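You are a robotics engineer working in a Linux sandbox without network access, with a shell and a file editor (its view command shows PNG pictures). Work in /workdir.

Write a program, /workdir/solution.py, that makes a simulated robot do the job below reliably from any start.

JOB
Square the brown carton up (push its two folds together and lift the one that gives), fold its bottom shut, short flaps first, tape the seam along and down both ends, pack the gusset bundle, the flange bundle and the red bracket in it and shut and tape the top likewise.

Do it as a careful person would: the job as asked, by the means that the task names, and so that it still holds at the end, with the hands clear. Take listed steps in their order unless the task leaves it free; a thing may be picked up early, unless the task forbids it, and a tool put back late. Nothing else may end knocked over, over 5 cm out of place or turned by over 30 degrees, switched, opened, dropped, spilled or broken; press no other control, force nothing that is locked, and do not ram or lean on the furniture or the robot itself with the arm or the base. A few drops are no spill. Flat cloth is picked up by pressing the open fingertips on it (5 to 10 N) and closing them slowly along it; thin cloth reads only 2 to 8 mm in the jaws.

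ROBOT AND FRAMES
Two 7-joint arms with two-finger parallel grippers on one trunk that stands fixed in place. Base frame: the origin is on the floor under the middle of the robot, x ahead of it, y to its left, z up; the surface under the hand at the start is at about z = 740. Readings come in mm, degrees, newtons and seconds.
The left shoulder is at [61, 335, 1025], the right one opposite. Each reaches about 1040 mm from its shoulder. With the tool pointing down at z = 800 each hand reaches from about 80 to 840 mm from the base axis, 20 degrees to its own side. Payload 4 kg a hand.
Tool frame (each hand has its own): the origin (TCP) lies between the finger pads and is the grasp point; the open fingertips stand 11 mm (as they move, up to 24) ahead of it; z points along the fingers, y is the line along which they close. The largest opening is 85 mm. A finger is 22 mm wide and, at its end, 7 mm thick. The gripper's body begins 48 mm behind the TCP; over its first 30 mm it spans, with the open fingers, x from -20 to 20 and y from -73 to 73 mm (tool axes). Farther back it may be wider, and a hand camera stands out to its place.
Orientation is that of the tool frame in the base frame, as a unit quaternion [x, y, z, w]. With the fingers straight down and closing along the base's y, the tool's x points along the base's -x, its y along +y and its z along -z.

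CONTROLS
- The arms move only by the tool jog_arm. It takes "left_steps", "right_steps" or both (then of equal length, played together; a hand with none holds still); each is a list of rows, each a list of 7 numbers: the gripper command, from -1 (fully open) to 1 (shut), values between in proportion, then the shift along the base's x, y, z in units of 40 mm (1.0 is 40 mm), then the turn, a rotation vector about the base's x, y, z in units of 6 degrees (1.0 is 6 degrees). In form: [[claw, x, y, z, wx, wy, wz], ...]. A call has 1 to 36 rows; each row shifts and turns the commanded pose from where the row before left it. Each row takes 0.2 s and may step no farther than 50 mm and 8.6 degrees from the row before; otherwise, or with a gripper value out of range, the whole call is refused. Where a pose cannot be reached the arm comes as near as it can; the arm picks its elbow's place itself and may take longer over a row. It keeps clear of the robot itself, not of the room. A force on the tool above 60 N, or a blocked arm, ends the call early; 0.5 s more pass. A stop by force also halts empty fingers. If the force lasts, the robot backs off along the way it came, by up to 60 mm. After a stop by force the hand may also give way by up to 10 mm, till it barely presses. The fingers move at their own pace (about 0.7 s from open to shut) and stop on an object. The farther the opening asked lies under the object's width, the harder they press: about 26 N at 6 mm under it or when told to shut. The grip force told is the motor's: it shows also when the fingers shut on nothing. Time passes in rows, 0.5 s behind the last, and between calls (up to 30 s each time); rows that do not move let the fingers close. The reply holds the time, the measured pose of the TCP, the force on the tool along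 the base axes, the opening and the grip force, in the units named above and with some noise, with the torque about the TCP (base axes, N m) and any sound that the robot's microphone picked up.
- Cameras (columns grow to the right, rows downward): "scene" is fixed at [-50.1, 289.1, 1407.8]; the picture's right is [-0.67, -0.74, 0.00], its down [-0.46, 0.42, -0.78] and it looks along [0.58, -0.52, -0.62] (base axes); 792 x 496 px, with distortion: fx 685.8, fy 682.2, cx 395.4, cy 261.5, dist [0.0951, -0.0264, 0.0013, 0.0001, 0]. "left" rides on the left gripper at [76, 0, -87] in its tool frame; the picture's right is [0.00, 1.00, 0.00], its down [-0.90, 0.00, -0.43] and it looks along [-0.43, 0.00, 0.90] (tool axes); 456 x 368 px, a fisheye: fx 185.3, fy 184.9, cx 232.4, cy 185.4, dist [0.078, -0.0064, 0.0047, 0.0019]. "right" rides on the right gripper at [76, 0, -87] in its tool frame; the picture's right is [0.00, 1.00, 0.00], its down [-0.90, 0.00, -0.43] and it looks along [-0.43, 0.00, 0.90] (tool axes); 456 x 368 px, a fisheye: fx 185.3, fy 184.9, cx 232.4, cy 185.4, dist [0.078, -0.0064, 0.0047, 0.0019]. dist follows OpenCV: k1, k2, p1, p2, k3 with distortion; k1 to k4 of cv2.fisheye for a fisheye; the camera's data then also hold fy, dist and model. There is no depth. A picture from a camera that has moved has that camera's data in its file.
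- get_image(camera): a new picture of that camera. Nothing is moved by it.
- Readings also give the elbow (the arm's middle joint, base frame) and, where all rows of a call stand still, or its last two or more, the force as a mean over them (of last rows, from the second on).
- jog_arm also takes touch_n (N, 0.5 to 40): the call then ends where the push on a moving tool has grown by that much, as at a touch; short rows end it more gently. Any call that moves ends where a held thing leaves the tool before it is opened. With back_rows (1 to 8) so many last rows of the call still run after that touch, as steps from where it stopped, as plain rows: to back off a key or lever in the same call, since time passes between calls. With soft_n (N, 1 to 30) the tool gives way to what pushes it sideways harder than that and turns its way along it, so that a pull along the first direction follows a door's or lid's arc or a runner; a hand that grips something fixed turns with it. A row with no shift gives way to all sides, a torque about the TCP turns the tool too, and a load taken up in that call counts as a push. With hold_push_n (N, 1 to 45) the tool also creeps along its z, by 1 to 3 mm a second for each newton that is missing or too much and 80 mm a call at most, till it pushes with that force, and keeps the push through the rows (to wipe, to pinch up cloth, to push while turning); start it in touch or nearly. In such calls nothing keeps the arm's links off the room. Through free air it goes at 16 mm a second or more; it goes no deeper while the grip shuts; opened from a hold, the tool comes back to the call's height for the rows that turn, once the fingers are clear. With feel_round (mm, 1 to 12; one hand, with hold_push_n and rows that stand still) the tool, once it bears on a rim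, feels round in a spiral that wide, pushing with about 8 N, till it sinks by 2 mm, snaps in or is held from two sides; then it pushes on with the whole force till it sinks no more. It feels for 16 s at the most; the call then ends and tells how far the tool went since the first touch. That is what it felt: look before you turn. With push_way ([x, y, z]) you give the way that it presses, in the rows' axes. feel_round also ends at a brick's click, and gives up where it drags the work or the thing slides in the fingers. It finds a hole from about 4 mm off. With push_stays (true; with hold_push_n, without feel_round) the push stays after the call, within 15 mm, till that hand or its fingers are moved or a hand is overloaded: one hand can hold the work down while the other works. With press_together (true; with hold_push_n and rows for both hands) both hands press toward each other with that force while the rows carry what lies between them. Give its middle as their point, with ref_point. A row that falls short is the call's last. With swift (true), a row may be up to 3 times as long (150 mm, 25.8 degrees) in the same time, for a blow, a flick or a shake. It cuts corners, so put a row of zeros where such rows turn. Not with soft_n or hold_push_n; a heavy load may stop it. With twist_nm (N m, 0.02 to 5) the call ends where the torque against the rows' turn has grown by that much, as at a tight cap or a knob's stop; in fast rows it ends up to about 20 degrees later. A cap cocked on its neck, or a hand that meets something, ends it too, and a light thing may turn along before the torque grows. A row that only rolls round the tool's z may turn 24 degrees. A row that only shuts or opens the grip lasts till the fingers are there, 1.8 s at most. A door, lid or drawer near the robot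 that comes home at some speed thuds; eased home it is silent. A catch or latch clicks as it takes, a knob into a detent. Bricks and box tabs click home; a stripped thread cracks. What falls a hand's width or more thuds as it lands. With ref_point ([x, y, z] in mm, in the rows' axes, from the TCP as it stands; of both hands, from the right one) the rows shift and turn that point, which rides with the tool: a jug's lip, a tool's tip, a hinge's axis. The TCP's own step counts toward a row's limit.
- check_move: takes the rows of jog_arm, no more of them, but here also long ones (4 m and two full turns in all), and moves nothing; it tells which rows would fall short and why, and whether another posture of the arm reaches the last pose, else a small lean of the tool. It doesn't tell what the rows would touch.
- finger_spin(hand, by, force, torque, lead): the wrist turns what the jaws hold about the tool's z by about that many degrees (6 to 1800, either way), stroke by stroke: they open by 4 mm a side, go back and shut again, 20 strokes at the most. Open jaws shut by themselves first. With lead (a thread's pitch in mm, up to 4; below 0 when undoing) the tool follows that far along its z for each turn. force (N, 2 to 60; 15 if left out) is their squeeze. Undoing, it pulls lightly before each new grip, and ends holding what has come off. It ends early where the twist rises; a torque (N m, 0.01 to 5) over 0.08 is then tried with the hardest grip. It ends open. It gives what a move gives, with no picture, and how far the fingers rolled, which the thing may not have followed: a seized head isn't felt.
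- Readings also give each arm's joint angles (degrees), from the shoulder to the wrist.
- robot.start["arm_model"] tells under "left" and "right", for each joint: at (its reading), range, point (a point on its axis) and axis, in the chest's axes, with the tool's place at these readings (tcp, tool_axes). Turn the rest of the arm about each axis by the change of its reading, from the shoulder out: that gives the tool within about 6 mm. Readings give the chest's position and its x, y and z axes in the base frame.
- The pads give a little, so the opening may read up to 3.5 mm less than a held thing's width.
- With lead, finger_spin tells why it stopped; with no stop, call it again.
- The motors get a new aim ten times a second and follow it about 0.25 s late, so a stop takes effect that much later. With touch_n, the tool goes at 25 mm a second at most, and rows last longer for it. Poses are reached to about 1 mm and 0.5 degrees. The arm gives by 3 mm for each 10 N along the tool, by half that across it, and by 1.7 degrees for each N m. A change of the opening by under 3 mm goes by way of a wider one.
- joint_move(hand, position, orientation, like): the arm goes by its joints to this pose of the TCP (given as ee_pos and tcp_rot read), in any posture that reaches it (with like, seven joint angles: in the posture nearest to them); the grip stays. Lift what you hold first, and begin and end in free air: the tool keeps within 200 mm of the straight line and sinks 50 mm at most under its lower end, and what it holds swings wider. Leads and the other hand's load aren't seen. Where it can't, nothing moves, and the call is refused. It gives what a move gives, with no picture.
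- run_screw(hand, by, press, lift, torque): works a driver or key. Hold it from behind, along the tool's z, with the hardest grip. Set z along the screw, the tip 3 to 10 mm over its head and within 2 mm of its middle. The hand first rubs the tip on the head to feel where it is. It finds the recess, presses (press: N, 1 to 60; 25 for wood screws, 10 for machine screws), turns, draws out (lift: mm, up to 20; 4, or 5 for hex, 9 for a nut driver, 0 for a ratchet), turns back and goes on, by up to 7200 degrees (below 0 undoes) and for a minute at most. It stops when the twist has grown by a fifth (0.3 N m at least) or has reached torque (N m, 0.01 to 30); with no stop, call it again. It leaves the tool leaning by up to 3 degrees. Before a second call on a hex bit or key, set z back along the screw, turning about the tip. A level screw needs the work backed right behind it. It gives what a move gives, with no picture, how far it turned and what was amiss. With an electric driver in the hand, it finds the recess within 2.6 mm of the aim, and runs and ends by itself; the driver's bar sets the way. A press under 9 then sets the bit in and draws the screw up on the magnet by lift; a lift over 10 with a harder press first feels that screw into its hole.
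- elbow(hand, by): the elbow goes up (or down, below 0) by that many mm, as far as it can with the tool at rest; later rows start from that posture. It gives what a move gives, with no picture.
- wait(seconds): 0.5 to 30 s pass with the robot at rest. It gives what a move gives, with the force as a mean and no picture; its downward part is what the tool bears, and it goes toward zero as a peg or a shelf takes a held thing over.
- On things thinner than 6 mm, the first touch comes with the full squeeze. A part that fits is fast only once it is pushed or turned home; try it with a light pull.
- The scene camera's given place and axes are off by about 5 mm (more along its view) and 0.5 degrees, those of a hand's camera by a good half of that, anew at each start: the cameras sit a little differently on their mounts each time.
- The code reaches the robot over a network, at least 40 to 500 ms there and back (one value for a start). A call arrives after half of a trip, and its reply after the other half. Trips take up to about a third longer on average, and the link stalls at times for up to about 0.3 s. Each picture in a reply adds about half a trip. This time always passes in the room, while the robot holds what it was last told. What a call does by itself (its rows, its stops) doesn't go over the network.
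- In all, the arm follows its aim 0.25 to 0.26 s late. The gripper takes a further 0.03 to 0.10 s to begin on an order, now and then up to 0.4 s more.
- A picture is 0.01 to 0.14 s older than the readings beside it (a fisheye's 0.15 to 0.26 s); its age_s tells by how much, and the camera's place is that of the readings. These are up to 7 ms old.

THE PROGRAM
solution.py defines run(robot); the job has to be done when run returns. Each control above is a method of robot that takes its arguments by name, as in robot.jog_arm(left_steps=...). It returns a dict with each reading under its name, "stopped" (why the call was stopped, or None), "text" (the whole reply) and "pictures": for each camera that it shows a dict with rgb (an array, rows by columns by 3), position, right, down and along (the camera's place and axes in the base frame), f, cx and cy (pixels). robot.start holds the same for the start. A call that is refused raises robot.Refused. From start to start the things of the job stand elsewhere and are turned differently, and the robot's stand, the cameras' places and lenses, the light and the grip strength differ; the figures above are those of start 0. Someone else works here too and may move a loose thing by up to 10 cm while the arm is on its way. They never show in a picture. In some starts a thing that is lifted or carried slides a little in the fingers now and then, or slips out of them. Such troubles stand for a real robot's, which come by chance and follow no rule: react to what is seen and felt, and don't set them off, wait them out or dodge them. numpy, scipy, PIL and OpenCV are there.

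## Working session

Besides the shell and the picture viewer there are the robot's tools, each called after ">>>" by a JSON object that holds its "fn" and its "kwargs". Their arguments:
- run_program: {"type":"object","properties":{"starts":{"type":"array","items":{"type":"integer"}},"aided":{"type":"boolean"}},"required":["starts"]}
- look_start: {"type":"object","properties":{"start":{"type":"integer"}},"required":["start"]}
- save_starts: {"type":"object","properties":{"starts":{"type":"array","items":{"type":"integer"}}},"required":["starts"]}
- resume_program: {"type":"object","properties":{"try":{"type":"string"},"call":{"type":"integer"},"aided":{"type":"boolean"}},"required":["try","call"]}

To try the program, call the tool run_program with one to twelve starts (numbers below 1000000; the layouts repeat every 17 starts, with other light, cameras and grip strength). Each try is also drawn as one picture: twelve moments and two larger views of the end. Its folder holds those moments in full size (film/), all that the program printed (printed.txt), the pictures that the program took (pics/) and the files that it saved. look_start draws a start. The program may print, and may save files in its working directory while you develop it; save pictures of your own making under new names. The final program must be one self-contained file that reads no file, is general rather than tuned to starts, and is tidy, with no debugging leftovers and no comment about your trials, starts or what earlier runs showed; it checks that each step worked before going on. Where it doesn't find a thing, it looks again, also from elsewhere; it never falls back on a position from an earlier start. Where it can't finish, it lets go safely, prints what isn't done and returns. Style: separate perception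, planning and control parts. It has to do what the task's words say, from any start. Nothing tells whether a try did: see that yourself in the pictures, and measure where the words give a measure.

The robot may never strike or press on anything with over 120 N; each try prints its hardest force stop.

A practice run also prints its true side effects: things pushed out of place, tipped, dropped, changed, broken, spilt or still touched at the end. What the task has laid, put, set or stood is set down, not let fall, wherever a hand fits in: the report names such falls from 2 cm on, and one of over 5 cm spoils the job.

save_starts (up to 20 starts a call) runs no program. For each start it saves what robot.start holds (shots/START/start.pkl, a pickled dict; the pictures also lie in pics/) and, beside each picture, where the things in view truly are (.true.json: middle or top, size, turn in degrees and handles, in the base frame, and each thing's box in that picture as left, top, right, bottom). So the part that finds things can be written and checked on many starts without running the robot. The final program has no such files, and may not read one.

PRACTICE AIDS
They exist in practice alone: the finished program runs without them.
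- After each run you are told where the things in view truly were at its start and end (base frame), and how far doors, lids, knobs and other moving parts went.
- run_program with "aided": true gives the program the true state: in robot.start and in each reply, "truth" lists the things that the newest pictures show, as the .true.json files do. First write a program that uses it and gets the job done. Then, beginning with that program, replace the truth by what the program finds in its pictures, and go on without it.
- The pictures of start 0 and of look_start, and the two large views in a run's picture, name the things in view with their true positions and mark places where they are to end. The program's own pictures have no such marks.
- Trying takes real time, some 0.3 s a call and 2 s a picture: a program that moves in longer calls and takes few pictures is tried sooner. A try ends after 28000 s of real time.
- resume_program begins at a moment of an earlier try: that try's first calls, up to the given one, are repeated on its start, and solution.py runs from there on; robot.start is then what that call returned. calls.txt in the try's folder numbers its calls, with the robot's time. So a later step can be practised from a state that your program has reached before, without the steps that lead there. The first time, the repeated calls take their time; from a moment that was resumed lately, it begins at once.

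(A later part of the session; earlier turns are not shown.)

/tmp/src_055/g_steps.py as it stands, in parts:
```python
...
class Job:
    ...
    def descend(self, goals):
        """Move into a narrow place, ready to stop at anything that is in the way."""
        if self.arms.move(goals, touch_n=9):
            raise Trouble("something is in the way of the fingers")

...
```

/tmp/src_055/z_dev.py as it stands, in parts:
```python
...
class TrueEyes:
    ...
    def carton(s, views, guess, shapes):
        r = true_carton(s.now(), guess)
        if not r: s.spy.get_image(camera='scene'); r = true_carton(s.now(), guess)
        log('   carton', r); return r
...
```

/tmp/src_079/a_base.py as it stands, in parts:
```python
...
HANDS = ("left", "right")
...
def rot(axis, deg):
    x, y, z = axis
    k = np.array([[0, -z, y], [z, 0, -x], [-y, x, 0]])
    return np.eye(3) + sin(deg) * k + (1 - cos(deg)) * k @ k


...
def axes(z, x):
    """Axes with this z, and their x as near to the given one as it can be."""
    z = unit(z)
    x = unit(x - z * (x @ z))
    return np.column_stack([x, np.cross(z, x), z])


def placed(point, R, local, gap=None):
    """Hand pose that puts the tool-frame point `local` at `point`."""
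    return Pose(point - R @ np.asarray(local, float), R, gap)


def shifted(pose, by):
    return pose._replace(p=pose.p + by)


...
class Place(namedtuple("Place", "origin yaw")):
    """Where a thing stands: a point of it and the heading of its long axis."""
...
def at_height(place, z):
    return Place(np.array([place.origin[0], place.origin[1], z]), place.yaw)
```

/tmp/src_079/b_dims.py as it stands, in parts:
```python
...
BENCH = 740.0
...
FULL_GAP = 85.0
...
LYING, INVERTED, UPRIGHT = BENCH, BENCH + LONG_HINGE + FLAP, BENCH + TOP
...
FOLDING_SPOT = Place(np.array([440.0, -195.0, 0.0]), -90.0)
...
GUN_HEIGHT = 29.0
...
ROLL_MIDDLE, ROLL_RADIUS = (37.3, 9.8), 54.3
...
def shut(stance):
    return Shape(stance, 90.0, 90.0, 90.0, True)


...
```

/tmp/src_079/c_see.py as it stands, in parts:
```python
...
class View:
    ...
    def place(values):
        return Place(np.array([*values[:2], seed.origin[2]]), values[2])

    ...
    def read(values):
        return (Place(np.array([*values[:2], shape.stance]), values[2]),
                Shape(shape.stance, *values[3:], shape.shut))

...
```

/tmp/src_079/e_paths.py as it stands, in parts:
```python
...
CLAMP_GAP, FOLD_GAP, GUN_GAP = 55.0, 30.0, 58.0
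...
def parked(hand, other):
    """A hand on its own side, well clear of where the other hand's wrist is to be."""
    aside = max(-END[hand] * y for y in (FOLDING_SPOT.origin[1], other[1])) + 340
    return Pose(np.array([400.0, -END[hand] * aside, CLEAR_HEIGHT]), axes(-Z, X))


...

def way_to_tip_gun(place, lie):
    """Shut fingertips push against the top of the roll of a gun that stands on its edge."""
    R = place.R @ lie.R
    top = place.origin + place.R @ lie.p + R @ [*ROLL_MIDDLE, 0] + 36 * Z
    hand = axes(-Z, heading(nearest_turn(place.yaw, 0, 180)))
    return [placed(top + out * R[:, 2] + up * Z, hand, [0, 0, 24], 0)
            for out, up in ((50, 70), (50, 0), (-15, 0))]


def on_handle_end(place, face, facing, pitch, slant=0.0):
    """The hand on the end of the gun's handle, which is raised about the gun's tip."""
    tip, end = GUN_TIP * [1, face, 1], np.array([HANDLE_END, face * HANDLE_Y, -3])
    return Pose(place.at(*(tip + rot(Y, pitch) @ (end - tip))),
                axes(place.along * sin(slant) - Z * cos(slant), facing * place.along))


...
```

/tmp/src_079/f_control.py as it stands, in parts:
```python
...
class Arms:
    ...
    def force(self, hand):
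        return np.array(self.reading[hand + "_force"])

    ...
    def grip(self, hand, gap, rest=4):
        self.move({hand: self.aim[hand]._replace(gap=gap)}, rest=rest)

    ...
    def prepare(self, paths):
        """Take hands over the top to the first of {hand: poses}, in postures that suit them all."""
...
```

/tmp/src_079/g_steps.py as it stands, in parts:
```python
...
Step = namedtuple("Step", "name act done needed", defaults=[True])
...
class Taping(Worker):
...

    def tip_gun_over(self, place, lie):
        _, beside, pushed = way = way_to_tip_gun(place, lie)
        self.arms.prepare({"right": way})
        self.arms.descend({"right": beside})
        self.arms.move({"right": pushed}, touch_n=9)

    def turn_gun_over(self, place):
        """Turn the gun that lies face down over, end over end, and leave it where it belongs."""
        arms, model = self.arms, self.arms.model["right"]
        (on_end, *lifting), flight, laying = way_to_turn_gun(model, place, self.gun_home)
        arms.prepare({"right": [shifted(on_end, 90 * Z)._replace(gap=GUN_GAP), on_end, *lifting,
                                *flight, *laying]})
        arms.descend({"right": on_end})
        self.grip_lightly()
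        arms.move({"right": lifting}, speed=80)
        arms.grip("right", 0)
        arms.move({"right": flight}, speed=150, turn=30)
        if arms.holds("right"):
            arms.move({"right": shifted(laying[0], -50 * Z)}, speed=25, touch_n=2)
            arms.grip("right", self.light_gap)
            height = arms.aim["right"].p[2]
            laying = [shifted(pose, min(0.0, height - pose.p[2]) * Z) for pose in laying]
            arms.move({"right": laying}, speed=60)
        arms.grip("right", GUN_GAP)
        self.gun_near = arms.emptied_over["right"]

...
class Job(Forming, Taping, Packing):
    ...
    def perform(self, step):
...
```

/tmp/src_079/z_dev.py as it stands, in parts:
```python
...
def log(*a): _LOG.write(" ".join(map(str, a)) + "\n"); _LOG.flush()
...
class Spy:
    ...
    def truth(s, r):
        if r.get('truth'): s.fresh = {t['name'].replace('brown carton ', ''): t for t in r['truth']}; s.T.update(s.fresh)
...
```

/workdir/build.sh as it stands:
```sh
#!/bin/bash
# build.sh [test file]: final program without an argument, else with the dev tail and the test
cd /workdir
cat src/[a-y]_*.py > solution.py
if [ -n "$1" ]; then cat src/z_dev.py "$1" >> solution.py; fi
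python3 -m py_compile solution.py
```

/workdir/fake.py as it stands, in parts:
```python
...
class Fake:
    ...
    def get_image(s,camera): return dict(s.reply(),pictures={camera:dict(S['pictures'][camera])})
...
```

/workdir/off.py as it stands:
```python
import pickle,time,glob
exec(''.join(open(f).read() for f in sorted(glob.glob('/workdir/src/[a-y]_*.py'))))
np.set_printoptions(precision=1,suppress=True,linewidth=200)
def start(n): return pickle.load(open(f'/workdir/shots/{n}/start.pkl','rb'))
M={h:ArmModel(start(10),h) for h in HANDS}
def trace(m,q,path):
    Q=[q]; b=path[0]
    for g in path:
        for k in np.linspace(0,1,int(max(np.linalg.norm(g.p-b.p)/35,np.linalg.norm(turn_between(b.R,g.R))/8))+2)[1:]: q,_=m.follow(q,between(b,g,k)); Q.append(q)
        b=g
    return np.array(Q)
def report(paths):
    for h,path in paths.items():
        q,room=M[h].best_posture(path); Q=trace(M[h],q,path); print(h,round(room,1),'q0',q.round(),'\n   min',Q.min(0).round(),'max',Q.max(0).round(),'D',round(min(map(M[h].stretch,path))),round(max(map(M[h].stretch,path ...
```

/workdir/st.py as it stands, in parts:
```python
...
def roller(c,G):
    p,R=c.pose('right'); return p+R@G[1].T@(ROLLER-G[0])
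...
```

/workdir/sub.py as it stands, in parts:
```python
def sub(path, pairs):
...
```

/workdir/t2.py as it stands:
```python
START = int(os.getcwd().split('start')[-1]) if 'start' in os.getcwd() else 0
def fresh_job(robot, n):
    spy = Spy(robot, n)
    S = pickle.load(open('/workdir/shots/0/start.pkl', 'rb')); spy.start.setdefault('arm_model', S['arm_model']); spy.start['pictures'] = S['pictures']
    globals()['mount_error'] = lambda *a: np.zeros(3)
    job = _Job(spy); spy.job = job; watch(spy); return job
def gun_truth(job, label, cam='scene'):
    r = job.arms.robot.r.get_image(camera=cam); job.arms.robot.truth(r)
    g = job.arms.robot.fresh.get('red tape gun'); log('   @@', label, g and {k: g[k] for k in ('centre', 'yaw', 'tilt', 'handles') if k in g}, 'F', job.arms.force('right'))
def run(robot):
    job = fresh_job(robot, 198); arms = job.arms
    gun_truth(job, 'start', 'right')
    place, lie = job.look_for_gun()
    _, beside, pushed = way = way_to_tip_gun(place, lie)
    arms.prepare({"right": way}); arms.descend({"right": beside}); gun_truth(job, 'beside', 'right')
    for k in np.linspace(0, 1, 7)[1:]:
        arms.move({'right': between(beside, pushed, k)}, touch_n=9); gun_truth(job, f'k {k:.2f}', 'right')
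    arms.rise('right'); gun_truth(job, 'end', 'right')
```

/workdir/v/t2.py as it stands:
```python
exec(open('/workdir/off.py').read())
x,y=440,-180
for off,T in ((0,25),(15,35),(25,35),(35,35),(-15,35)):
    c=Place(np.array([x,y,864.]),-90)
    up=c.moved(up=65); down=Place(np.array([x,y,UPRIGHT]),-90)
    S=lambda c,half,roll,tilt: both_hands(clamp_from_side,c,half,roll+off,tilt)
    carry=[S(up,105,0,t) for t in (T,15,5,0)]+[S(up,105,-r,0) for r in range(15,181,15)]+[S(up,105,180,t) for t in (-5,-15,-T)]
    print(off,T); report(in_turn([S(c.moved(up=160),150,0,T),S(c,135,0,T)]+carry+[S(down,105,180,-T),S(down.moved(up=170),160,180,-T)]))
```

```bash
cd /workdir; sed -n 1,134p src/c_see.py; cat src/a_base.py | sed -n 1,200p
```

```text
# =============================================================================================
# Perception: pictures
# =============================================================================================
BINS = 8                # directions in which edges are looked for
TAPE_CONTRAST = 0.035   # the least by which tape is redder than card, even in a glare

# tray, bench: the shares of these in what surrounds a patch of colour.
Blob = namedtuple("Blob", "place area tray bench")


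def edge_filters(angle):
    """A pair of filters that answer to steps and to thin lines with their normal at `angle`."""
    v, u = np.mgrid[-5:6, -5:6]
    n, t = (u * cos(angle) + v * sin(angle)) / 1.15, (v * cos(angle) - u * sin(angle)) / 2.2
    bell = np.exp(-(n * n + t * t) / 2)
    step, line = n * bell, (n * n - (n * n * bell).sum() / bell.sum()) * bell
    return 2 * step / np.abs(step).sum(), 1.7 * line / np.abs(line).sum()


class View:
    """A picture of a hand's fisheye camera: where points fall in it, its colours and its edges."""

    def __init__(self, picture, hand, mount_error=np.zeros(3)):
        self.position = picture["position"] + hand.R @ mount_error
        self.axes = np.array([picture[axis] for axis in ("right", "down", "along")], float)
        self.focal = np.array([picture["f"], picture["fy"]])
        self.centre = np.array([picture["cx"], picture["cy"]])
        self.dist, self.hand = np.array(picture["dist"], float), hand
        r, g, b = np.log(np.asarray(picture["rgb"], np.float32) + 12).transpose(2, 0, 1)
        self.tint = np.dstack([r - g, g - b, g])
        self.lit = ndimage.binary_erosion(ndimage.binary_fill_holes(np.exp(g) > 22), iterations=4)
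        self.free = self.lit & ~self.behind_fingers()

    def pixels(self, points):
        x, y, z = np.moveaxis((points - self.position).astype(np.float32)
                              @ self.axes.T.astype(np.float32), -1, 0)
        aside = np.hypot(x, y) + 1e-6
        angle = np.minimum(np.arctan2(aside, z), 1.5)
        scale = angle * np.polyval([*self.dist[::-1], 1], angle * angle) / aside
        return np.stack([x * scale, y * scale], -1) * self.focal + self.centre

    def behind_fingers(self):
        reach = 24 - 13 * (self.hand.gap / FULL_GAP) ** 2
        tips = [[FINGER_HALF, side * (self.hand.gap / 2 + 9), reach] for side in (-1, 1)]
        (left, row), (right, _) = self.pixels(self.hand.p + tips @ self.hand.R.T)
        v, u = np.indices(self.lit.shape)
        return v > row - 10 + 0.9 * np.maximum(0, np.maximum(left - 8 - u, u - right - 8))

    @cached_property
    def between_fingers(self):
        tips = [[-FINGER_HALF, side * (self.hand.gap / 2 - 4), 11] for side in (-1, 1)]
        (left, row), (right, _) = self.pixels(self.hand.p + tips @ self.hand.R.T)
        v, u = np.indices(self.lit.shape)
        return (left < u) & (u < right) & (v < row + 35)

    @cached_property
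    def edges(self):
        """How strong an edge of each direction is at each pixel."""
        tint = self.tint * np.float32([2.5, 2.5, 1])
        energy = np.array([np.sqrt(sum(np.square(cv2.filter2D(tint, -1, kernel)).sum(2)
                                       for kernel in edge_filters(180 * i / BINS)))
                           for i in range(BINS)])
        return np.maximum(energy - np.roll(energy, BINS // 2, 0), 0)

    @cached_property
    def near_edges(self):
        """How sure it is that an edge of each direction lies within a few pixels."""
        disc = cv2.getStructuringElement(cv2.MORPH_ELLIPSE, (5, 5))
        return np.array([cv2.GaussianBlur(cv2.dilate(sureness(edges) * self.free, disc), (0, 0), 1)
                         for edges in self.edges])

    @cached_property
    def hue(self):
        """How much redder than green, and greener than blue, each pixel is than the bench."""
        a, b, light = cv2.GaussianBlur(self.tint, (0, 0), 0.8).transpose(2, 0, 1)
        wood = self.free & (a > 0.02) & (b > 0.12) & (a + b < 0.75) & (light > np.log(100))
        return a - np.median(a[wood]), b - np.median(b[wood])

    def coloured(self, colour):
        a, b = self.hue
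        return self.free & {
            "red": (a > 0.22) & (a - b > 0.36),
            "grey": (b < -0.13) & (b - a < 0.05) & (a < 0.04) & (self.tint[..., 2] > np.log(58)),
            "green": (a < -0.2) & (b - a > 0.08),
            "wood": (np.abs(a) < 0.2) & (b > -0.1)}[colour]

    def blobs(self, colour, height, step=2.0):
        """The patches of a colour, taken to lie on a level plane."""
        offsets = np.arange(-440, 440, step)
        plane = np.stack(np.broadcast_arrays(self.position[0] + offsets,
                                             self.position[1] + offsets[:, None], height), -1)
        pixels = self.pixels(plane)
        patches = cv2.morphologyEx(self.at(self.coloured(colour), pixels).astype(np.uint8),
                                   cv2.MORPH_OPEN, np.ones((2, 2)))
        grounds = [self.at(self.coloured(ground), pixels) for ground in ("green", "wood")]
        for outline in cv2.findContours(patches, cv2.RETR_LIST, cv2.CHAIN_APPROX_NONE)[0]:
            area = -cv2.contourArea(outline, True) * step ** 2
            if 300 < area < 12000:
                middle, (length, width), yaw = cv2.minAreaRect(outline)
                around = np.zeros_like(patches)
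                cv2.ellipse(around, (middle, (length + 16, width + 16), yaw), 1, 4)
                tray, bench = (ground[around > 0].mean() for ground in grounds)
                yield Blob(Place(plane[0, 0] + [middle[0] * step, middle[1] * step, 0],
                                 yaw + 90 * (width > length)), area, tray, bench)

    def at(self, image, pixels, *layer):
        """The image's values at the nearest pixels; beyond its border, zero."""
        u, v = np.moveaxis(np.rint(pixels).astype(int), -1, 0)
        rows, columns = self.lit.shape
        inside = (u >= 0) & (u < columns) & (v >= 0) & (v < rows)
        return image[(*layer, v * inside, u * inside)] * inside

    def lines(self, points, steps):
        """For short edges in space: pixels, unit normals, bins of direction, lengths in pixels."""
        pixels = self.pixels(points)
        du, dv = np.moveaxis(self.pixels(points + steps / 4) - pixels, -1, 0) * 4
        length = np.hypot(du, dv) + 1e-6
        bins = np.rint(np.arctan2(du, -dv) * BINS / np.pi).astype(int) % BINS
        return pixels, np.stack([-dv, du], -1) / length[..., None], bins, length

    def sees(self, sketch):
        """Which of a sketch's edge points are hidden neither by the fingers nor by its boards."""
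        seen = self.at(self.free, self.pixels(sketch.points))
        rays = sketch.points - self.position
        margin = 1 - 7 / np.linalg.norm(rays, axis=1)
        for corner, a, b in sketch.boards:
            inverse = np.linalg.inv(np.column_stack([a, b, np.cross(a, b)]))
            start, way = inverse @ (self.position - corner), rays @ inverse.T
            k = -start[2] / (way[:, 2] + 1e-12)
            hit = start[:2] + k[:, None] * way[:, :2]
            seen &= ~((k > 0) & (k < margin) & (np.abs(hit - 0.5) < 0.495).all(1))
        return seen


"""Erect a flat carton, tape its bottom, pack three goods in it, then shut and tape its top.

Parts: geometry helpers and dimensions, perception (pictures to poses), planning (poses to
hand paths and arm postures), control (paths to robot calls) and the steps of the job.
Lengths are in mm, angles in degrees, forces in N; poses are in the robot's base frame.
"""
from collections import namedtuple
from functools import cached_property, partial
from itertools import product

import cv2
import numpy as np
from scipy import ndimage
from scipy.spatial.transform import Rotation

# =============================================================================================
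# Geometry
# =============================================================================================
X, Y, Z = np.eye(3)
HANDS = ("left", "right")
END = {"left": -1, "right": 1}      # the end of the carton's long axis that each hand serves

Pose = namedtuple("Pose", "p R gap", defaults=[None])    # gap: opening asked for, None to keep


class Trouble(Exception):
    """A step of the job did not work."""


def sin(deg):
    return np.sin(np.radians(deg))


def cos(deg):
    return np.cos(np.radians(deg))


def unit(v):
    return np.asarray(v, float) / np.linalg.norm(v)


def heading(deg):
    return np.array([cos(deg), sin(deg), 0.0])


def heading_of(v):
    return np.degrees(np.arctan2(v[1], v[0]))


def nearest_turn(angle, to, period=360):
    """The angle, changed by whole periods to lie as near to `to` as it can."""
    return to + (angle - to + period / 2) % period - period / 2


def rot(axis, deg):
    x, y, z = axis
    k = np.array([[0, -z, y], [z, 0, -x], [-y, x, 0]])
    return np.eye(3) + sin(deg) * k + (1 - cos(deg)) * k @ k


def turn_between(r0, r1):
    """Rotation vector in degrees that takes the axes r0 to r1."""
    return Rotation.from_matrix(r1 @ r0.T).as_rotvec(degrees=True)


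def axes(z, x):
    """Axes with this z, and their x as near to the given one as it can be."""
    z = unit(z)
    x = unit(x - z * (x @ z))
    return np.column_stack([x, np.cross(z, x), z])


def placed(point, R, local, gap=None):
    """Hand pose that puts the tool-frame point `local` at `point`."""
    return Pose(point - R @ np.asarray(local, float), R, gap)


def shifted(pose, by):
    return pose._replace(p=pose.p + by)


def between(a, b, k):
    turn = Rotation.from_rotvec(k * turn_between(a.R, b.R), degrees=True).as_matrix()
    return Pose(a.p + k * (b.p - a.p), turn @ a.R, b.gap)


class Place(namedtuple("Place", "origin yaw")):
    """Where a thing stands: a point of it and the heading of its long axis."""

    @property
    def along(self):
        return heading(self.yaw)

    @property
    def across(self):
        return heading(self.yaw + 90)

    @property
    def R(self):
        return rot(Z, self.yaw)

    def at(self, along=0.0, across=0.0, up=0.0):
        return self.origin + self.R @ [along, across, up]

    def local(self, point):
        return (point - self.origin) @ self.R

    def moved(self, along=0.0, across=0.0, up=0.0):
        return Place(self.at(along, across, up), self.yaw)

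    def turned(self, by):
        return Place(self.origin, self.yaw + by)

    def agrees(self, other, mm, deg):
        return (np.linalg.norm(self.origin - other.origin) < mm
                and abs(nearest_turn(self.yaw - other.yaw, 0)) < deg)


def at_height(place, z):
    return Place(np.array([place.origin[0], place.origin[1], z]), place.yaw)
```

```bash
cd /workdir; python3 - <<'E'
from sub import sub
sub('src/e_paths.py', [(('def way_to_tip_gun(place, lie):', 'def on_handle_end('), '''def way_to_tip_gun(place, lie):
    """The hand over the roll of a gun that stands on its edge, on it, and tilting it face up.

    A push would only slide it. The camera keeps to the handle's side, clear of a raised roller.
    """
    R = place.R @ lie.R
    top = place.origin + place.R @ lie.p + R @ [*ROLL_MIDDLE, -2] + 22 * Z
    return [placed(top + up * Z, rot(np.cross(R[:, 2], Z), tilt) @ axes(-Z, -place.along),
                   [0, 0, 18], gap)
            for up, tilt, gap in ((90, 0, FULL_GAP), (0, 0, FULL_GAP), (5, 17, 0), (0, 35, 0))]


''')])
sub('src/g_steps.py', [(('    def tip_gun_over(self, place, lie):', '    def turn_gun_over('), '''    def tip_gun_over(self, place, lie):
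        """Tilt the gun that stands on its edge past its balance, and let it settle face up."""
        arms = self.arms
        _, on_roll, *tilting = way = way_to_tip_gun(place, lie)
        arms.prepare({"left": [parked("left", on_roll.p)], "right": way})
        arms.descend({"right": on_roll})
        arms.grip("right", 0)
        arms.move({"right": tilting}, turn=15)
        arms.grip("right", FULL_GAP)
        arms.move({"right": shifted(arms.aim["right"], -70 * arms.aim["right"].R[:, 2])}, speed=40)

''')])
E
sed -n '/def way_to_tip_gun/,/^def way_to_turn/p' src/e_paths.py; sed -n '/def tip_gun_over/,/def turn_gun_over/p' src/g_steps.py; cat sub.py
python3 - <<'E'
s=open('/workdir/t2.py').read()
s=s[:s.index('def run(robot):')]+'''RES = {205: (198, (452, -542), -12), 127: (163, None, None), 114: (165, None, None)}
def run(robot):
    n, xy, yaw = RES[START]
    job = fresh_job(robot, n); arms = job.arms
    gun_truth(job, 'start', 'right')
    job.gun_home = Place(np.array([*xy, BENCH + GUN_HEIGHT]), yaw)
    old = arms.move
    def move(*a, **k):
        r = old(*a, **k)
        if 'tip_gun_over' in arms.robot.tag: gun_truth(job, 'tip', 'right')
        return r
    arms.move = move
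    globals()['ATTEMPTS'] = 2
    log(job.perform(Step('put back', job.return_gun, job.gun_is_back))); gun_truth(job, 'end', 'right')
'''
open('/workdir/t2.py','w').write(s)
E
./build.sh t2.py
```

```text
def way_to_tip_gun(place, lie):
    """The hand over the roll of a gun that stands on its edge, on it, and tilting it face up.

    A push would only slide it. The camera keeps to the handle's side, clear of a raised roller.
    """
    R = place.R @ lie.R
    top = place.origin + place.R @ lie.p + R @ [*ROLL_MIDDLE, -2] + 22 * Z
    return [placed(top + up * Z, rot(np.cross(R[:, 2], Z), tilt) @ axes(-Z, -place.along),
                   [0, 0, 18], gap)
            for up, tilt, gap in ((90, 0, FULL_GAP), (0, 0, FULL_GAP), (5, 17, 0), (0, 35, 0))]


def on_handle_end(place, face, facing, pitch, slant=0.0):
    """The hand on the end of the gun's handle, which is raised about the gun's tip."""
    tip, end = GUN_TIP * [1, face, 1], np.array([HANDLE_END, face * HANDLE_Y, -3])
    return Pose(place.at(*(tip + rot(Y, pitch) @ (end - tip))),
                axes(place.along * sin(slant) - Z * cos(slant), facing * place.along))


def way_to_turn_gun(model, place, home):
    def tip_gun_over(self, place, lie):
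        """Tilt the gun that stands on its edge past its balance, and let it settle face up."""
        arms = self.arms
        _, on_roll, *tilting = way = way_to_tip_gun(place, lie)
        arms.prepare({"left": [parked("left", on_roll.p)], "right": way})
        arms.descend({"right": on_roll})
        arms.grip("right", 0)
        arms.move({"right": tilting}, turn=15)
        arms.grip("right", FULL_GAP)
        arms.move({"right": shifted(arms.aim["right"], -70 * arms.aim["right"].R[:, 2])}, speed=40)

    def turn_gun_over(self, place):
def sub(path, pairs):
    s=open(path).read()
    for a,b in pairs:
        if isinstance(a,tuple):
            i=s.index(a[0]); j=s.index(a[1],i) if a[1] else len(s); s=s[:i]+b+s[j:]
        else:
            assert s.count(a)==1,(path,a,s.count(a)); s=s.replace(a,b)
    open(path,'w').write(s)
```

```bash
cd /workdir; python3 - <<'E'
from sub import sub
sub('src/g_steps.py', [('''arms.prepare({"left": [parked("left", on_roll.p)], "right": way})''','''arms.prepare({"right": way})''')])
E
./build.sh t2.py
```

```text
(no output)
```

>>> {"fn": "resume_program", "kwargs": {"try": "079_start205", "call": 198, "aided": true}}

```text
start 205: the program ran to its end; ended at 643 s after 43 calls; force stops 0; side effects: none; picture: runs/081_start205/film.png
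truly, at the start (base frame, mm): gusset bundle middle [311.0, 7.0, 754.0], turned -89.0 degrees; brown carton inside top [323.0, -200.0, 818.0], turned -97.0 degrees; flange bundle middle [406.0, 8.0, 757.0], turned -89.0 degrees; red bracket middle [501.0, 9.0, 763.0], turned -89.0 degrees; green goods tray middle [406.0, 8.0, 745.0], turned -89.0 degrees; red tape gun middle [452.0, -542.0, 769.0], turned -12.0 degrees; brown carton back top flap middle [434.0, -364.0, 751.0], turned to 0.0 degrees (shut 90.0, open 0.0); brown carton right top flap middle [426.0, -398.0, 744.0], turned to -0.0 degrees (shut 90.0, open 0.0); brown carton back wall middle [348.0, -354.0, 751.0], turned to 178.0 degrees (shut 90.0, open 0.0); brown carton right wall middle [344.0, -389.0, 744.0], turned to 2.0 degrees (shut 90.0, open 0.0); brown carton left wall middle [369.0, -170.0, 748.0], turned to 2.0 degrees (shut 90.0, open 0.0); brown carton left bottom flap middle [287.0, -160.0, 748.0], turned to 0.0 degrees (shut 90.0, open 0.0); brown carton left top flap middle [451.0, -179.0, 748.0], turned to 0.0 degrees (shut 90.0, open 0.0); brown carton right bottom flap middle [262.0, -379.0, 744.0], turned to -0.0 degrees (shut 90.0, open 0.0); brown carton back bottom flap middle [262.0, -344.0, 751.0], turned to 0.0 degrees (shut 90.0, open 0.0); brown carton front bottom flap middle [280.0, -195.0, 742.0], turned to 0.0 degrees (shut 90.0, open 0.0)
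truly, at the end (base frame, mm): brown carton middle [377.0, -162.0, 864.0], turned -141.0 degrees; gusset bundle middle [311.0, 7.0, 754.0], turned -89.0 degrees; brown carton inside top [425.0, -222.0, 906.0], turned -141.0 degrees; flange bundle middle [406.0, 8.0, 757.0], turned -89.0 degrees; red bracket middle [501.0, 9.0, 763.0], turned -89.0 degrees; red tape gun middle [448.0, -541.0, 769.0], turned -12.0 degrees; brown carton right wall middle [338.0, -293.0, 864.0], turned to 89.5 degrees (shut 90.0, open 0.0); brown carton right top flap middle [338.0, -293.0, 782.0], turned to -0.0 degrees (shut 90.0, open 0.0); brown carton right bottom flap middle [368.0, -269.0, 903.0], turned to 97.2 degrees (shut 90.0, open 0.0); brown carton back wall middle [473.0, -282.0, 864.0], turned to 90.5 degrees (shut 90.0, open 0.0); brown carton back top flap middle [472.0, -282.0, 778.0], turned to 1.6 degrees (shut 90.0, open 0.0); brown carton back bottom flap middle [449.0, -253.0, 912.0], turned to 90.7 degrees (shut 90.0, open 0.0); brown carton front bottom flap middle [401.0, -192.0, 912.0], turned to 90.7 degrees (shut 90.0, open 0.0); black plug middle [493.0, -845.0, 749.0], turned -90.0 degrees; green goods tray middle [406.0, 8.0, 745.0], turned -89.0 degrees; brown carton left bottom flap middle [482.0, -176.0, 904.0], turned to 97.1 degrees (shut 90.0, open 0.0)
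truly, parts that move: brown carton back top flap turns from 90 (shut) to 0 (open) degrees: 0 at the start, 0 to 1.6 on the way, 1.6 at the end; brown carton right top flap turns from 90 (shut) to 0 (open) degrees: -0 at the start, -0 to -0 on the way, -0 at the end; brown carton back wall turns from 90 (shut) to 0 (open) degrees: 178 at the start, 90.5 to 178 on the way, 90.5 at the end; brown carton right wall turns from 90 (shut) to 0 (open) degrees: 2 at the start, 2 to 89.5 on the way, 89.5 at the end; brown carton left wall turns from 90 (shut) to 0 (open) degrees: 2 at the start, 2 to 89.5 on the way, 89.5 at the end; brown carton left bottom flap turns from 90 (shut) to 0 (open) degrees: 0 at the start, 0 to 97.1 on the way, 97.1 at the end; brown carton left top flap turns from 90 (shut) to 0 (open) degrees: 0 at the start, 0 to 0 on the way, 0 at the end; brown carton right bottom flap turns from 90 (shut) to 0 (open) degrees: -0 at the start, -0 to 97.2 on the way, 97.2 at the end
```

```bash
cd /workdir; cat runs/081_start205/log.txt | cut -c1-230
```

```text
   @@ start {'centre': [477.0, -566.0, 786.0], 'yaw': -12.0, 'tilt': 90, 'handles': [[387.0, -548.0, 758.0]]} F [0.5 0.1 0.4]
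[199] search<look_for_gun 560s | r [364 -541 1074] F[-0.1 0. -0.8] g85/0 q[-127 21 -106 107 19 59 5] 
[200] search<look_for_gun 562s | l [400 145 1076] F[-0.2 0.4 -0.1] g85/0 q[16 11 -15 89 3 80 -32] | r [429 -528 1074] F[-0.6 -0.9 -0.1] g85/0 q[-70 27 -67 82 25 86 -23] 
   @201 find_gun [[0.5], [0.93, 0.79]] ('[ 475 -567  769] 350.2', 'lie', [2])  ERR [ -1  -1 -17] 2.2 tilt 90
[202] tip_gun_over<return_gun joint_move 574s | r [511 -571 1075] F[0.2 0.3 0.1] g85/0 q[-60 51 -88 63 53 105 163] 
[203] tip_gun_over<return_gun 574s | r [511 -571 1075] F[0.6 0.2 0.3] g85/0 q[-60 51 -88 63 53 105 163] 
   @@ tip {'centre': [477.0, -566.0, 786.0], 'yaw': -12.0, 'tilt': 90, 'handles': [[387.0, -548.0, 758.0]]} F [0.6 0.2 0.3]
[204] tip_gun_over<return_gun 577s | r [512 -571 930] F[0.3 -0.3 0.3] g85/0 q[-64 59 -82 81 58 88 155] 
   @@ tip {'centre': [477.0, -566.0, 786.0], 'yaw': -12.0, 'tilt': 90, 'handles': [[387.0, -548.0, 758.0]]} F [ 0.3 -0.3  0.3]
[205] tip_gun_over<return_gun 582s | r [512 -570 839] F[0. -0.2 0.7] g85/0 q[-64 66 -78 88 66 79 150] 
   @@ tip {'centre': [477.0, -566.0, 786.0], 'yaw': -12.0, 'tilt': 90, 'handles': [[387.0, -548.0, 758.0]]} F [ 0.  -0.2  0.7]
[206] tip_gun_over<return_gun 584s | r [512 -571 840] F[-0.1 0.5 -0.3] g50/34 q[-64 66 -78 88 65 79 150] 
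   @@ tip {'centre': [477.0, -564.0, 786.0], 'yaw': -11.0, 'tilt': 90, 'handles': [[388.0, -547.0, 758.0]]} F [-0.1  0.5 -0.3]
[207] tip_gun_over<return_gun 588s | r [512 -562 836] F[-0.1 -0.3 -3.8] g50/33 q[-40 60 -60 96 81 89 124] 
   @@ tip {'centre': [472.0, -585.0, 792.0], 'yaw': -7.0, 'tilt': 55, 'handles': [[380.0, -584.0, 770.0]]} F [-0.1 -0.3 -3.8]
[208] tip_gun_over<return_gun 590s | r [513 -561 836] F[0.3 0.1 -0.8] g85/0 q[-40 60 -60 96 81 89 124] 
   @@ tip {'centre': [474.0, -575.0, 787.0], 'yaw': -5.0, 'tilt': 48, 'handles': [[382.0, -578.0, 765.0]]} F [ 0.3  0.1 -0.8]
[209] tip_gun_over<return_gun 594s | r [520 -521 894] F[0.5 0. -0.2] g85/0 q[-36 55 -63 93 75 94 126] 
   @@ tip {'centre': [477.0, -565.0, 769.0], 'yaw': -3.0, 'tilt': 0, 'handles': [[383.0, -578.0, 769.0]]} F [ 0.5  0.  -0.2]
[210] search<look_for_gun 596s | r [520 -523 1076] F[-0.9 0. 0.6] g85/0 q[-35 39 -62 76 63 104 148] 
[211] search<look_for_gun 602s | l [400 145 1076] F[-1. 0.2 0.4] g85/0 q[16 11 -15 89 3 80 -32] | r [436 -545 1076] F[-0.1 1.2 0.6] g85/0 q[-53 20 -33 80 11 83 -9] 
   @212 find_gun [[0.98]] ('[ 476 -563  769] -2.8', 'lie', [0])  ERR [-1  2  0] 0.2 tilt 0
[213] take_gun<fetch_gun 605s | l [400 145 1076] F[0.1 -0.5 0.7] g85/0 q[16 11 -15 89 3 80 -32] 
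[214] take_gun<fetch_gun joint_move 608s | r [390 -576 1075] F[0. -0.5 -0.5] g85/0 q[-110 15 -77 99 5 60 31] 
[215] take_gun<fetch_gun 610s | r [389 -576 1075] F[-0.2 -0.4 -0.5] g58/0 q[-111 15 -78 100 4 60 32] 
[216] take_gun<fetch_gun 612s | r [388 -576 875] F[-0.9 0.3 -0.3] g58/0 q[-85 29 -50 123 25 23 17] 
   @217 find_gun_again [[1.0, 0.73]] ('[ 475 -565  769] -2.9', 'lie', [0])  ERR [-2  0  0] 0.1 tilt 0
[218] take_gun<fetch_gun 614s | r [404 -580 828] F[0.1 0. -0.6] g58/0 q[-74 34 -38 124 31 14 12] 
[219] take_gun<fetch_gun 618s | r [424 -581 773] F[0.3 0.5 0.2] g58/0 q[-62 40 -25 123 34 4 8] 
[220] grip_lightly<take_gun 620s | r [425 -581 773] F[0. -0.7 0.3] g22/10 q[-62 40 -25 123 34 4 8] 
[221] take_gun<fetch_gun 623s | r [468 -581 865] F[-0.4 1. -4.3] g22/11 q[-68 34 -42 112 27 26 9] 
[222] take_gun<fetch_gun 625s | r [468 -582 865] F[0. -0.7 -3.9] g22/33 q[-68 34 -42 113 27 25 9] 
   @223 hold [[0.98, 0.93]] (46.1, array([-55.5, -17.5,   1.8])) TRUE 45.9 [-57.7 -17.1   1. ]
[224] fetch_gun<return_gun 629s | r [428 -554 880] F[1.3 -0.3 -5. ] g22/34 q[-68 25 -39 122 23 21 1] 
   @225 hold [[0.97, 0.93]] (46.0, array([-55.9, -17.5,   1.7])) TRUE 45.8 [-58.2 -17.1   1. ]
[226] put_gun_down<fetch_gun 631s | r [427 -554 875] F[-0.9 -0.7 -4.2] g22/33 q[-67 26 -38 122 24 20 1] 
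[227] put_gun_down<fetch_gun 632s | r [427 -555 857] F[-0.2 0.7 -4.5] g22/33 q[-64 27 -34 124 26 16 -1] 
[228] put_gun_down<fetch_gun 634s | r [427 -555 857] F[0.4 -0.7 -3. ] g22/7 q[-64 27 -34 124 26 16 -1] 
[229] put_gun_down<fetch_gun 638s | r [394 -548 777] F[1.3 -1.1 2.6] g22/7 q[-49 35 -11 134 30 -6 -2] 
[230] put_gun_down<fetch_gun 640s | r [394 -547 777] F[0.4 -0.8 -0.2] g58/0 q[-49 35 -11 134 30 -6 -2] 
[231] put_gun_down<fetch_gun 642s | r [358 -539 878] F[-0.3 0.1 -0.5] g58/0 q[-83 21 -49 132 23 17 6] 
   @232 find_gun_again [[1.0, 0.64]] ('[ 446 -540  769] -12.2', 'lie', [0])  ERR [-2  0  0] -0.2 tilt 0
True
   @@ end {'centre': [448.0, -541.0, 769.0], 'yaw': -12.0, 'tilt': 0, 'handles': [[353.0, -539.0, 769.0]]} F [-0.3  0.1 -0.5]
```

```bash
cd /workdir; python3 - <<'E'
s=open('/workdir/t2.py').read()
s=s[:s.index('RES = ')]+'''def run(robot):
    job = fresh_job(robot, 185); arms = job.arms
    job.shape = shut(INVERTED); job.carton = at_height(FOLDING_SPOT, INVERTED)
    for h in HANDS: arms.aim[h] = arms.aim[h]._replace(gap=CLAMP_GAP)
    def show(label):
        r = arms.robot.r.get_image(camera='scene'); arms.robot.truth(r); T = arms.robot.fresh
        log('   @@', label, 'tilt', T.get('brown carton', {}).get('tilt'), {k: T[k]['centre'] for k in ('brown carton', 'left wall', 'back wall', 'right wall') if k in T}, 'F', [arms.force(h) @ job.carton.R for h in HANDS])
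    old = arms.move
    def move(*a, **k):
        r = old(*a, **k)
        if 'carry' in arms.robot.tag: show(arms.robot.tag + ' ' + str(r))
        return r
    arms.move = move
    globals()['ATTEMPTS'] = 2
    log(job.perform(Step('turn', job.turn_over, job.is_upright)))
'''
open('/workdir/t2.py','w').write(s)
E
./build.sh t2.py
```

```text
(no output)
```

>>> {"fn": "resume_program", "kwargs": {"try": "079_start209", "call": 185, "aided": true}}

```text
start 209: the program ran to its end; ended at 592 s after 47 calls; force stops 0; side effects: none; picture: runs/082_start209/film.png
truly, at the start (base frame, mm): brown carton middle [491.0, -170.0, 742.0], turned -108.0 degrees; gusset bundle middle [555.0, 228.0, 754.0], turned 137.0 degrees; brown carton inside top [451.0, -157.0, 818.0], turned -108.0 degrees; flange bundle middle [491.0, 158.0, 757.0], turned 137.0 degrees; red bracket middle [427.0, 88.0, 763.0], turned 137.0 degrees; brown carton back wall middle [443.0, -312.0, 751.0], turned to 178.0 degrees (shut 90.0, open 0.0); green goods tray middle [491.0, 158.0, 745.0], turned 137.0 degrees; brown carton back top flap middle [525.0, -339.0, 751.0], turned to 0.0 degrees (shut 90.0, open 0.0); brown carton left wall middle [502.0, -137.0, 748.0], turned to 2.0 degrees (shut 90.0, open 0.0); brown carton front top flap middle [573.0, -197.0, 742.0], turned to 0.0 degrees (shut 90.0, open 0.0); brown carton left top flap middle [580.0, -163.0, 748.0], turned to 0.0 degrees (shut 90.0, open 0.0); brown carton right wall middle [432.0, -346.0, 744.0], turned to 2.0 degrees (shut 90.0, open 0.0); brown carton back bottom flap middle [361.0, -285.0, 751.0], turned to 0.0 degrees (shut 90.0, open 0.0); brown carton front bottom flap middle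 [409.0, -142.0, 742.0], turned to 0.0 degrees (shut 90.0, open 0.0); brown carton left bottom flap middle [424.0, -110.0, 748.0], turned to 0.0 degrees (shut 90.0, open 0.0); brown carton right top flap middle [510.0, -371.0, 744.0], turned to -0.0 degrees (shut 90.0, open 0.0)
truly, at the end (base frame, mm): brown carton middle [519.0, -195.0, 790.0], turned -91.0 degrees; gusset bundle middle [555.0, 228.0, 754.0], turned 137.0 degrees; brown carton inside top [442.0, -193.0, 748.0], turned -91.0 degrees; flange bundle middle [491.0, 158.0, 757.0], turned 137.0 degrees; red bracket middle [427.0, 88.0, 763.0], turned 137.0 degrees; brown carton back top flap middle [366.0, -196.0, 876.0], turned to 1.4 degrees (shut 90.0, open 0.0); brown carton right top flap middle [441.0, -306.0, 872.0], turned to 1.1 degrees (shut 90.0, open 0.0); brown carton front top flap middle [520.0, -195.0, 876.0], turned to -1.1 degrees (shut 90.0, open 0.0); brown carton left top flap middle [444.0, -83.0, 872.0], turned to -0.0 degrees (shut 90.0, open 0.0); brown carton back wall middle [365.0, -195.0, 790.0], turned to 91.4 degrees (shut 90.0, open 0.0); brown carton right wall middle [440.0, -307.0, 790.0], turned to 88.6 degrees (shut 90.0, open 0.0); brown carton left wall middle [444.0, -83.0, 790.0], turned to 88.6 degrees (shut 90.0, open 0.0); brown carton back bottom flap middle [404.0, -196.0, 742.0], turned to 90.3 degrees (shut 90.0, open 0.0); brown carton right bottom flap middle [440.0, -269.0, 748.0], turned to 93.2 degrees (shut 90.0, open 0.0); brown carton front bottom flap middle [481.0, -194.0, 742.0], turned to 90.4 degrees (shut 90.0, open 0.0); brown carton left bottom flap middle [444.0, -121.0, 747.0], turned to 91.8 degrees (shut 90.0, open 0.0)
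truly, parts that move: brown carton back wall turns from 90 (shut) to 0 (open) degrees: 178 at the start, 45 to 178 on the way, 91.4 at the end; brown carton back top flap turns from 90 (shut) to 0 (open) degrees: 0 at the start, 0 to 2.5 on the way, 1.4 at the end; brown carton left wall turns from 90 (shut) to 0 (open) degrees: 2 at the start, 2 to 135 on the way, 88.6 at the end; brown carton front top flap turns from 90 (shut) to 0 (open) degrees: 0 at the start, -2 to 1.5 on the way, -1.1 at the end; brown carton left top flap turns from 90 (shut) to 0 (open) degrees: 0 at the start, 0 to 0 on the way, -0 at the end; brown carton right wall turns from 90 (shut) to 0 (open) degrees: 2 at the start, 2 to 135 on the way, 88.6 at the end; brown carton back bottom flap turns from 90 (shut) to 0 (open) degrees: 0 at the start, 0 to 90.6 on the way, 90.3 at the end; brown carton front bottom flap turns from 90 (shut) to 0 (open) degrees: 0 at the start, 0 to 90.5 on the way, 90.4 at the end
```

```bash
cd /workdir; cat runs/082_start209/log.txt | cut -c1-330; grep -h "carry<turn_over" runs/074_start1*/log.txt | cut -c1-260 | head -24
```

```text
[186] reach_carton<carry 516s | l [403 -46 1075] F[-1.1 0.1 0.2] g55/0 q[51 19 1 79 4 71 -141] | r [415 -347 1076] F[0. -0.5 -0.2] g55/0 q[-32 17 -35 85 3 90 -92] 
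   @@ reach_carton<carry None tilt 90 {'brown carton': [330.0, -196.0, 864.0], 'left wall': [405.0, -84.0, 864.0], 'back wall': [484.0, -196.0, 864.0], 'right wall': [410.0, -308.0, 864.0]} F [array([-0.1, -1.1,  0.2]), array([ 0.5, -0. , -0.2])]
[187] reach_carton<carry joint_move 520s | l [447 -28 1075] F[0.5 -0.4 -0.7] g55/0 q[30 28 19 81 -52 85 -99] 
[188] reach_carton<carry joint_move 522s | r [447 -362 1075] F[-0.8 -0.8 -0.1] g55/0 q[-30 32 -7 74 -26 106 -74] 
[189] reach_carton<carry 523s | l [447 -28 1075] F[-0.9 -0.4 -0.1] g55/0 q[30 28 19 81 -52 85 -99] | r [447 -362 1075] F[-0.2 0.2 -0.3] g55/0 q[-30 32 -7 74 -26 106 -74] 
   @@ reach_carton<carry None tilt 90 {'brown carton': [330.0, -196.0, 864.0], 'left wall': [405.0, -84.0, 864.0], 'back wall': [484.0, -196.0, 864.0], 'right wall': [410.0, -308.0, 864.0]} F [array([ 0.4, -0.9, -0.1]), array([-0.2, -0.2, -0.3])]
[190] reach_carton<carry 525s | l [448 -28 995] F[-0.3 1.3 0.1] g55/0 q[29 33 17 89 -55 77 -89] | r [447 -364 991] F[-0.4 0.1 -0.2] g55/0 q[-30 36 -6 83 -25 95 -68] 
   @@ reach_carton<carry None tilt 90 {'brown carton': [330.0, -196.0, 864.0], 'left wall': [405.0, -84.0, 864.0], 'back wall': [484.0, -196.0, 864.0], 'right wall': [410.0, -308.0, 864.0]} F [array([-1.3, -0.3,  0.1]), array([-0.1, -0.4, -0.2])]
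   @192 carton [[0.93]] [ 407 -197  864] -88.1 [88 90 90  1]  ERR [ 1 -1  0] 0.9 [88 95 90]
[193] reach_carton<slide_to 529s | l [446 -28 1077] F[0.1 -0.3 0.7] g55/0 q[30 28 18 81 -52 85 -99] | r [447 -360 1075] F[0.6 -0.1 0.3] g55/0 q[-30 32 -6 74 -27 106 -74] 
[194] reach_carton<slide_to 530s | l [399 -47 1075] F[-0.2 -0.6 -0.4] g55/0 q[67 19 24 80 -5 71 -135] | r [415 -348 1074] F[0.9 0.2 0.9] g55/0 q[-12 15 -7 86 -3 91 -83] 
[195] reach_carton<slide_to 533s | l [398 -49 999] F[0.7 0. -0.8] g55/0 q[68 22 26 90 -8 58 -134] | r [416 -349 998] F[0.6 0.2 0.5] g55/0 q[-12 18 -7 96 -3 77 -82] 
   @197 carton [[0.96]] [ 406 -197  864] -88.3 [88 90 90  1]  ERR [ 1 -1  0] 0.7 [88 95 90]
[198] reach_carton<slide_to 536s | l [398 -47 999] F[-0.1 0.5 -0.2] g55/0 q[68 22 25 91 -8 58 -133] | r [415 -349 998] F[-0.4 -0.6 0. ] g55/0 q[-12 18 -7 96 -3 77 -82] 
[199] clamp<slide_to 541s | l [398 -54 903] F[-0.7 0.7 0.5] g55/0 q[67 29 23 99 -11 43 -131] | r [415 -341 902] F[-0.3 -0.6 0.9] g55/0 q[-12 25 -8 106 -2 60 -83] 
[200] clamp<slide_to 543s | l [399 -71 903] F[-2.6 11.1 4.4] g56/2 q[68 32 23 95 -11 46 -132] | r [416 -323 904] F[3. -10.3 -1. ] g56/1 q[-9 24 -8 106 -2 60 -87] 
[201] slide_to<reach_carton 545s | l [435 -69 903] F[-4. 10.8 3.4] g57/3 q[62 34 22 91 -12 48 -127] | r [445 -322 903] F[2.5 -9.8 0.3] g56/2 q[-8 27 -7 101 -2 62 -89] 
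[202] let_go<slide_to 547s | l [435 -50 903] F[0.4 0.4 0.2] g55/0 q[61 32 22 95 -12 44 -125] | r [444 -340 903] F[0.3 -0.3 0. ] g55/0 q[-11 27 -7 101 -2 62 -85] 
[203] let_go<slide_to 549s | l [437 -30 1034] F[-0.2 -0.2 -0.1] g55/0 q[62 22 24 84 -8 64 -126] | r [447 -360 1036] F[-0.1 0. -0.3] g55/0 q[-12 20 -6 85 -3 86 -83] 
[204] reach_carton<carry 550s | l [436 -30 1076] F[0.7 0.6 0.6] g55/0 q[62 21 25 78 -7 72 -127] | r [446 -360 1076] F[0. -0.7 -1.4] g55/0 q[-12 18 -5 80 -3 92 -84] 
   @@ reach_carton<carry None tilt 90 {'brown carton': [364.0, -193.0, 864.0], 'left wall': [441.0, -83.0, 864.0], 'back wall': [517.0, -197.0, 864.0], 'right wall': [440.0, -307.0, 864.0]} F [array([-0.6,  0.7,  0.6]), array([ 0.7, -0. , -1.4])]
[205] reach_carton<carry 552s | l [441 -29 1075] F[-0.4 -1.5 0.4] g55/0 q[30 26 17 84 -52 81 -100] | r [455 -363 1076] F[0.3 -0.2 0. ] g55/0 q[-30 34 -8 71 -26 108 -74] 
   @@ reach_carton<carry None tilt 90 {'brown carton': [364.0, -193.0, 864.0], 'left wall': [441.0, -83.0, 864.0], 'back wall': [517.0, -197.0, 864.0], 'right wall': [440.0, -307.0, 864.0]} F [array([ 1.5, -0.5,  0.4]), array([0.2, 0.3, 0. ])]
[206] reach_carton<carry 554s | l [441 -27 992] F[-0.8 -0.5 -0.3] g55/0 q[28 31 15 92 -55 73 -90] | r [454 -362 991] F[0.1 -0.5 -1.6] g55/0 q[-29 38 -7 80 -24 96 -68] 
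   @@ reach_carton<carry None tilt 90 {'brown carton': [364.0, -193.0, 864.0], 'left wall': [441.0, -83.0, 864.0], 'back wall': [517.0, -197.0, 864.0], 'right wall': [440.0, -307.0, 864.0]} F [array([ 0.5, -0.8, -0.3]), array([ 0.5,  0.1, -1.6])]
   @208 carton [[0.93]] [ 440 -196  864] -89.6 [88 90 90  1]  ERR [ 1 -1  0] 0.4 [88 95 90]
[209] reach_carton<carry 557s | l [446 -28 993] F[0.6 1.3 0. ] g55/0 q[28 32 15 90 -54 75 -90] | r [449 -362 991] F[0.4 0.5 -0.3] g55/0 q[-30 37 -6 82 -25 95 -68] 
   @@ reach_carton<carry None tilt 90 {'brown carton': [364.0, -193.0, 864.0], 'left wall': [441.0, -83.0, 864.0], 'back wall': [517.0, -197.0, 864.0], 'right wall': [440.0, -307.0, 864.0]} F [array([-1.3,  0.6,  0. ]), array([-0.5,  0.4, -0.3])]
[210] clamp<carry 563s | l [444 -37 876] F[0.3 1. -0.3] g55/0 q[19 46 8 105 -77 66 -56] | r [446 -354 878] F[-0.1 0.3 0.9] g55/0 q[-37 52 -9 90 -32 85 -54] 
   @@ clamp<carry None tilt 90 {'brown carton': [364.0, -193.0, 864.0], 'left wall': [441.0, -83.0, 864.0], 'back wall': [517.0, -197.0, 864.0], 'right wall': [440.0, -307.0, 864.0]} F [array([-1. ,  0.3, -0.3]), array([-0.3, -0.1,  0.9])]
[211] clamp<carry 566s | l [445 -60 876] F[-2.7 13.4 2.3] g57/4 q[22 47 7 103 -78 65 -59] | r [447 -332 877] F[2.3 -13.1 0.8] g56/3 q[-36 50 -9 93 -33 81 -55] 
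   @@ clamp<carry None tilt 90 {'brown carton': [364.0, -195.0, 864.0], 'left wall': [440.0, -84.0, 864.0], 'back wall': [518.0, -197.0, 864.0], 'right wall': [442.0, -308.0, 864.0]} F [array([-13.4,  -2.6,   2.3]), array([13.1,  2.2,  0.8])]
[212] carry<turn_over 574s | l [443 -62 927] F[0.9 13.1 -2. ] g57/4 q[17 59 6 116 -104 93 99] | r [441 -328 929] F[-1.1 -14.6 0.6] g57/4 q[-67 76 -48 95 -26 78 58] 
[213] carry<turn_over 580s | l [448 -59 821] F[-0.1 12.1 -1. ] g57/3 q[32 55 23 103 -88 75 129] | r [444 -330 823] F[-0.5 -11.8 -0.3] g57/2 q[-60 72 -55 92 5 67 92] 
   @@ carry<turn_over None tilt 89 {'brown carton': [520.0, -194.0, 808.0], 'left wall': [444.0, -83.0, 808.0], 'back wall': [366.0, -195.0, 811.0], 'right wall': [441.0, -307.0, 811.0]} F [array([-12.1,  -0. ,  -1. ]), array([11.8, -0.6, -0.3])]
[214] carry<turn_over 582s | l [448 -59 803] F[0.8 1.6 0. ] g55/1 q[31 57 22 103 -89 74 131] | r [444 -331 803] F[0.6 -2. -0.6] g56/0 q[-59 74 -54 91 6 67 94] !! stopped in row 9 (left hand): the force on the tool changed by as much as was asked; the commanded pose now lies on the row's line
   @@ carry<turn_over stopped in row 9 (left hand): the force on the tool changed by as much as was asked; the commanded pose now lies on the row's line, as far along as the tool got tilt 90 {'brown carton': [519.0, -195.0, 790.0], 'left wall': [444.0, -83.0, 790.0], 'back wall': [366.0, -196.0, 791.0], 'right wall': [441.0, -30
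[215] let_go<carry 584s | l [448 -35 803] F[-0.6 0.2 0.3] g55/0 q[29 57 22 104 -87 76 133] | r [444 -355 803] F[-0.1 -1.1 0.3] g55/0 q[-60 74 -54 88 7 70 95] 
   @@ let_go<carry None tilt 90 {'brown carton': [519.0, -195.0, 790.0], 'left wall': [444.0, -83.0, 790.0], 'back wall': [365.0, -195.0, 790.0], 'right wall': [440.0, -307.0, 790.0]} F [array([-0.2, -0.6,  0.3]), array([ 1.1, -0.1,  0.3])]
[216] let_go<carry 586s | l [449 -13 932] F[0.5 0.1 0.3] g55/0 q[29 41 27 104 -77 81 119] | r [446 -376 934] F[-0.4 0.1 1.1] g55/0 q[-63 63 -60 85 0 83 90] 
   @@ let_go<carry None tilt 90 {'brown carton': [519.0, -195.0, 790.0], 'left wall': [444.0, -83.0, 790.0], 'back wall': [365.0, -195.0, 790.0], 'right wall': [440.0, -307.0, 790.0]} F [array([-0.1,  0.5,  0.3]), array([-0.1, -0.4,  1.1])]
[217] search<look_for_carton 588s | l [448 -15 1076] F[0.8 -0.7 0.5] g55/0 q[32 28 30 95 -69 86 98] | r [444 -375 1076] F[-0.6 -0.1 0.2] g55/0 q[-64 52 -66 76 -9 97 82] 
[218] search<look_for_carton 592s | l [400 144 1076] F[-0.1 0.9 0.6] g55/0 q[71 14 55 90 -12 82 -15] | r [404 -211 1074] F[0.2 -0.6 0.2] g85/0 q[-22 12 -51 92 10 80 -10] 
   @219 carton [[0.88]] [ 445 -194  790] -90.9 [91  2  2  0]  ERR [-1  3  0] 0.1 [91  1  0]
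True
```

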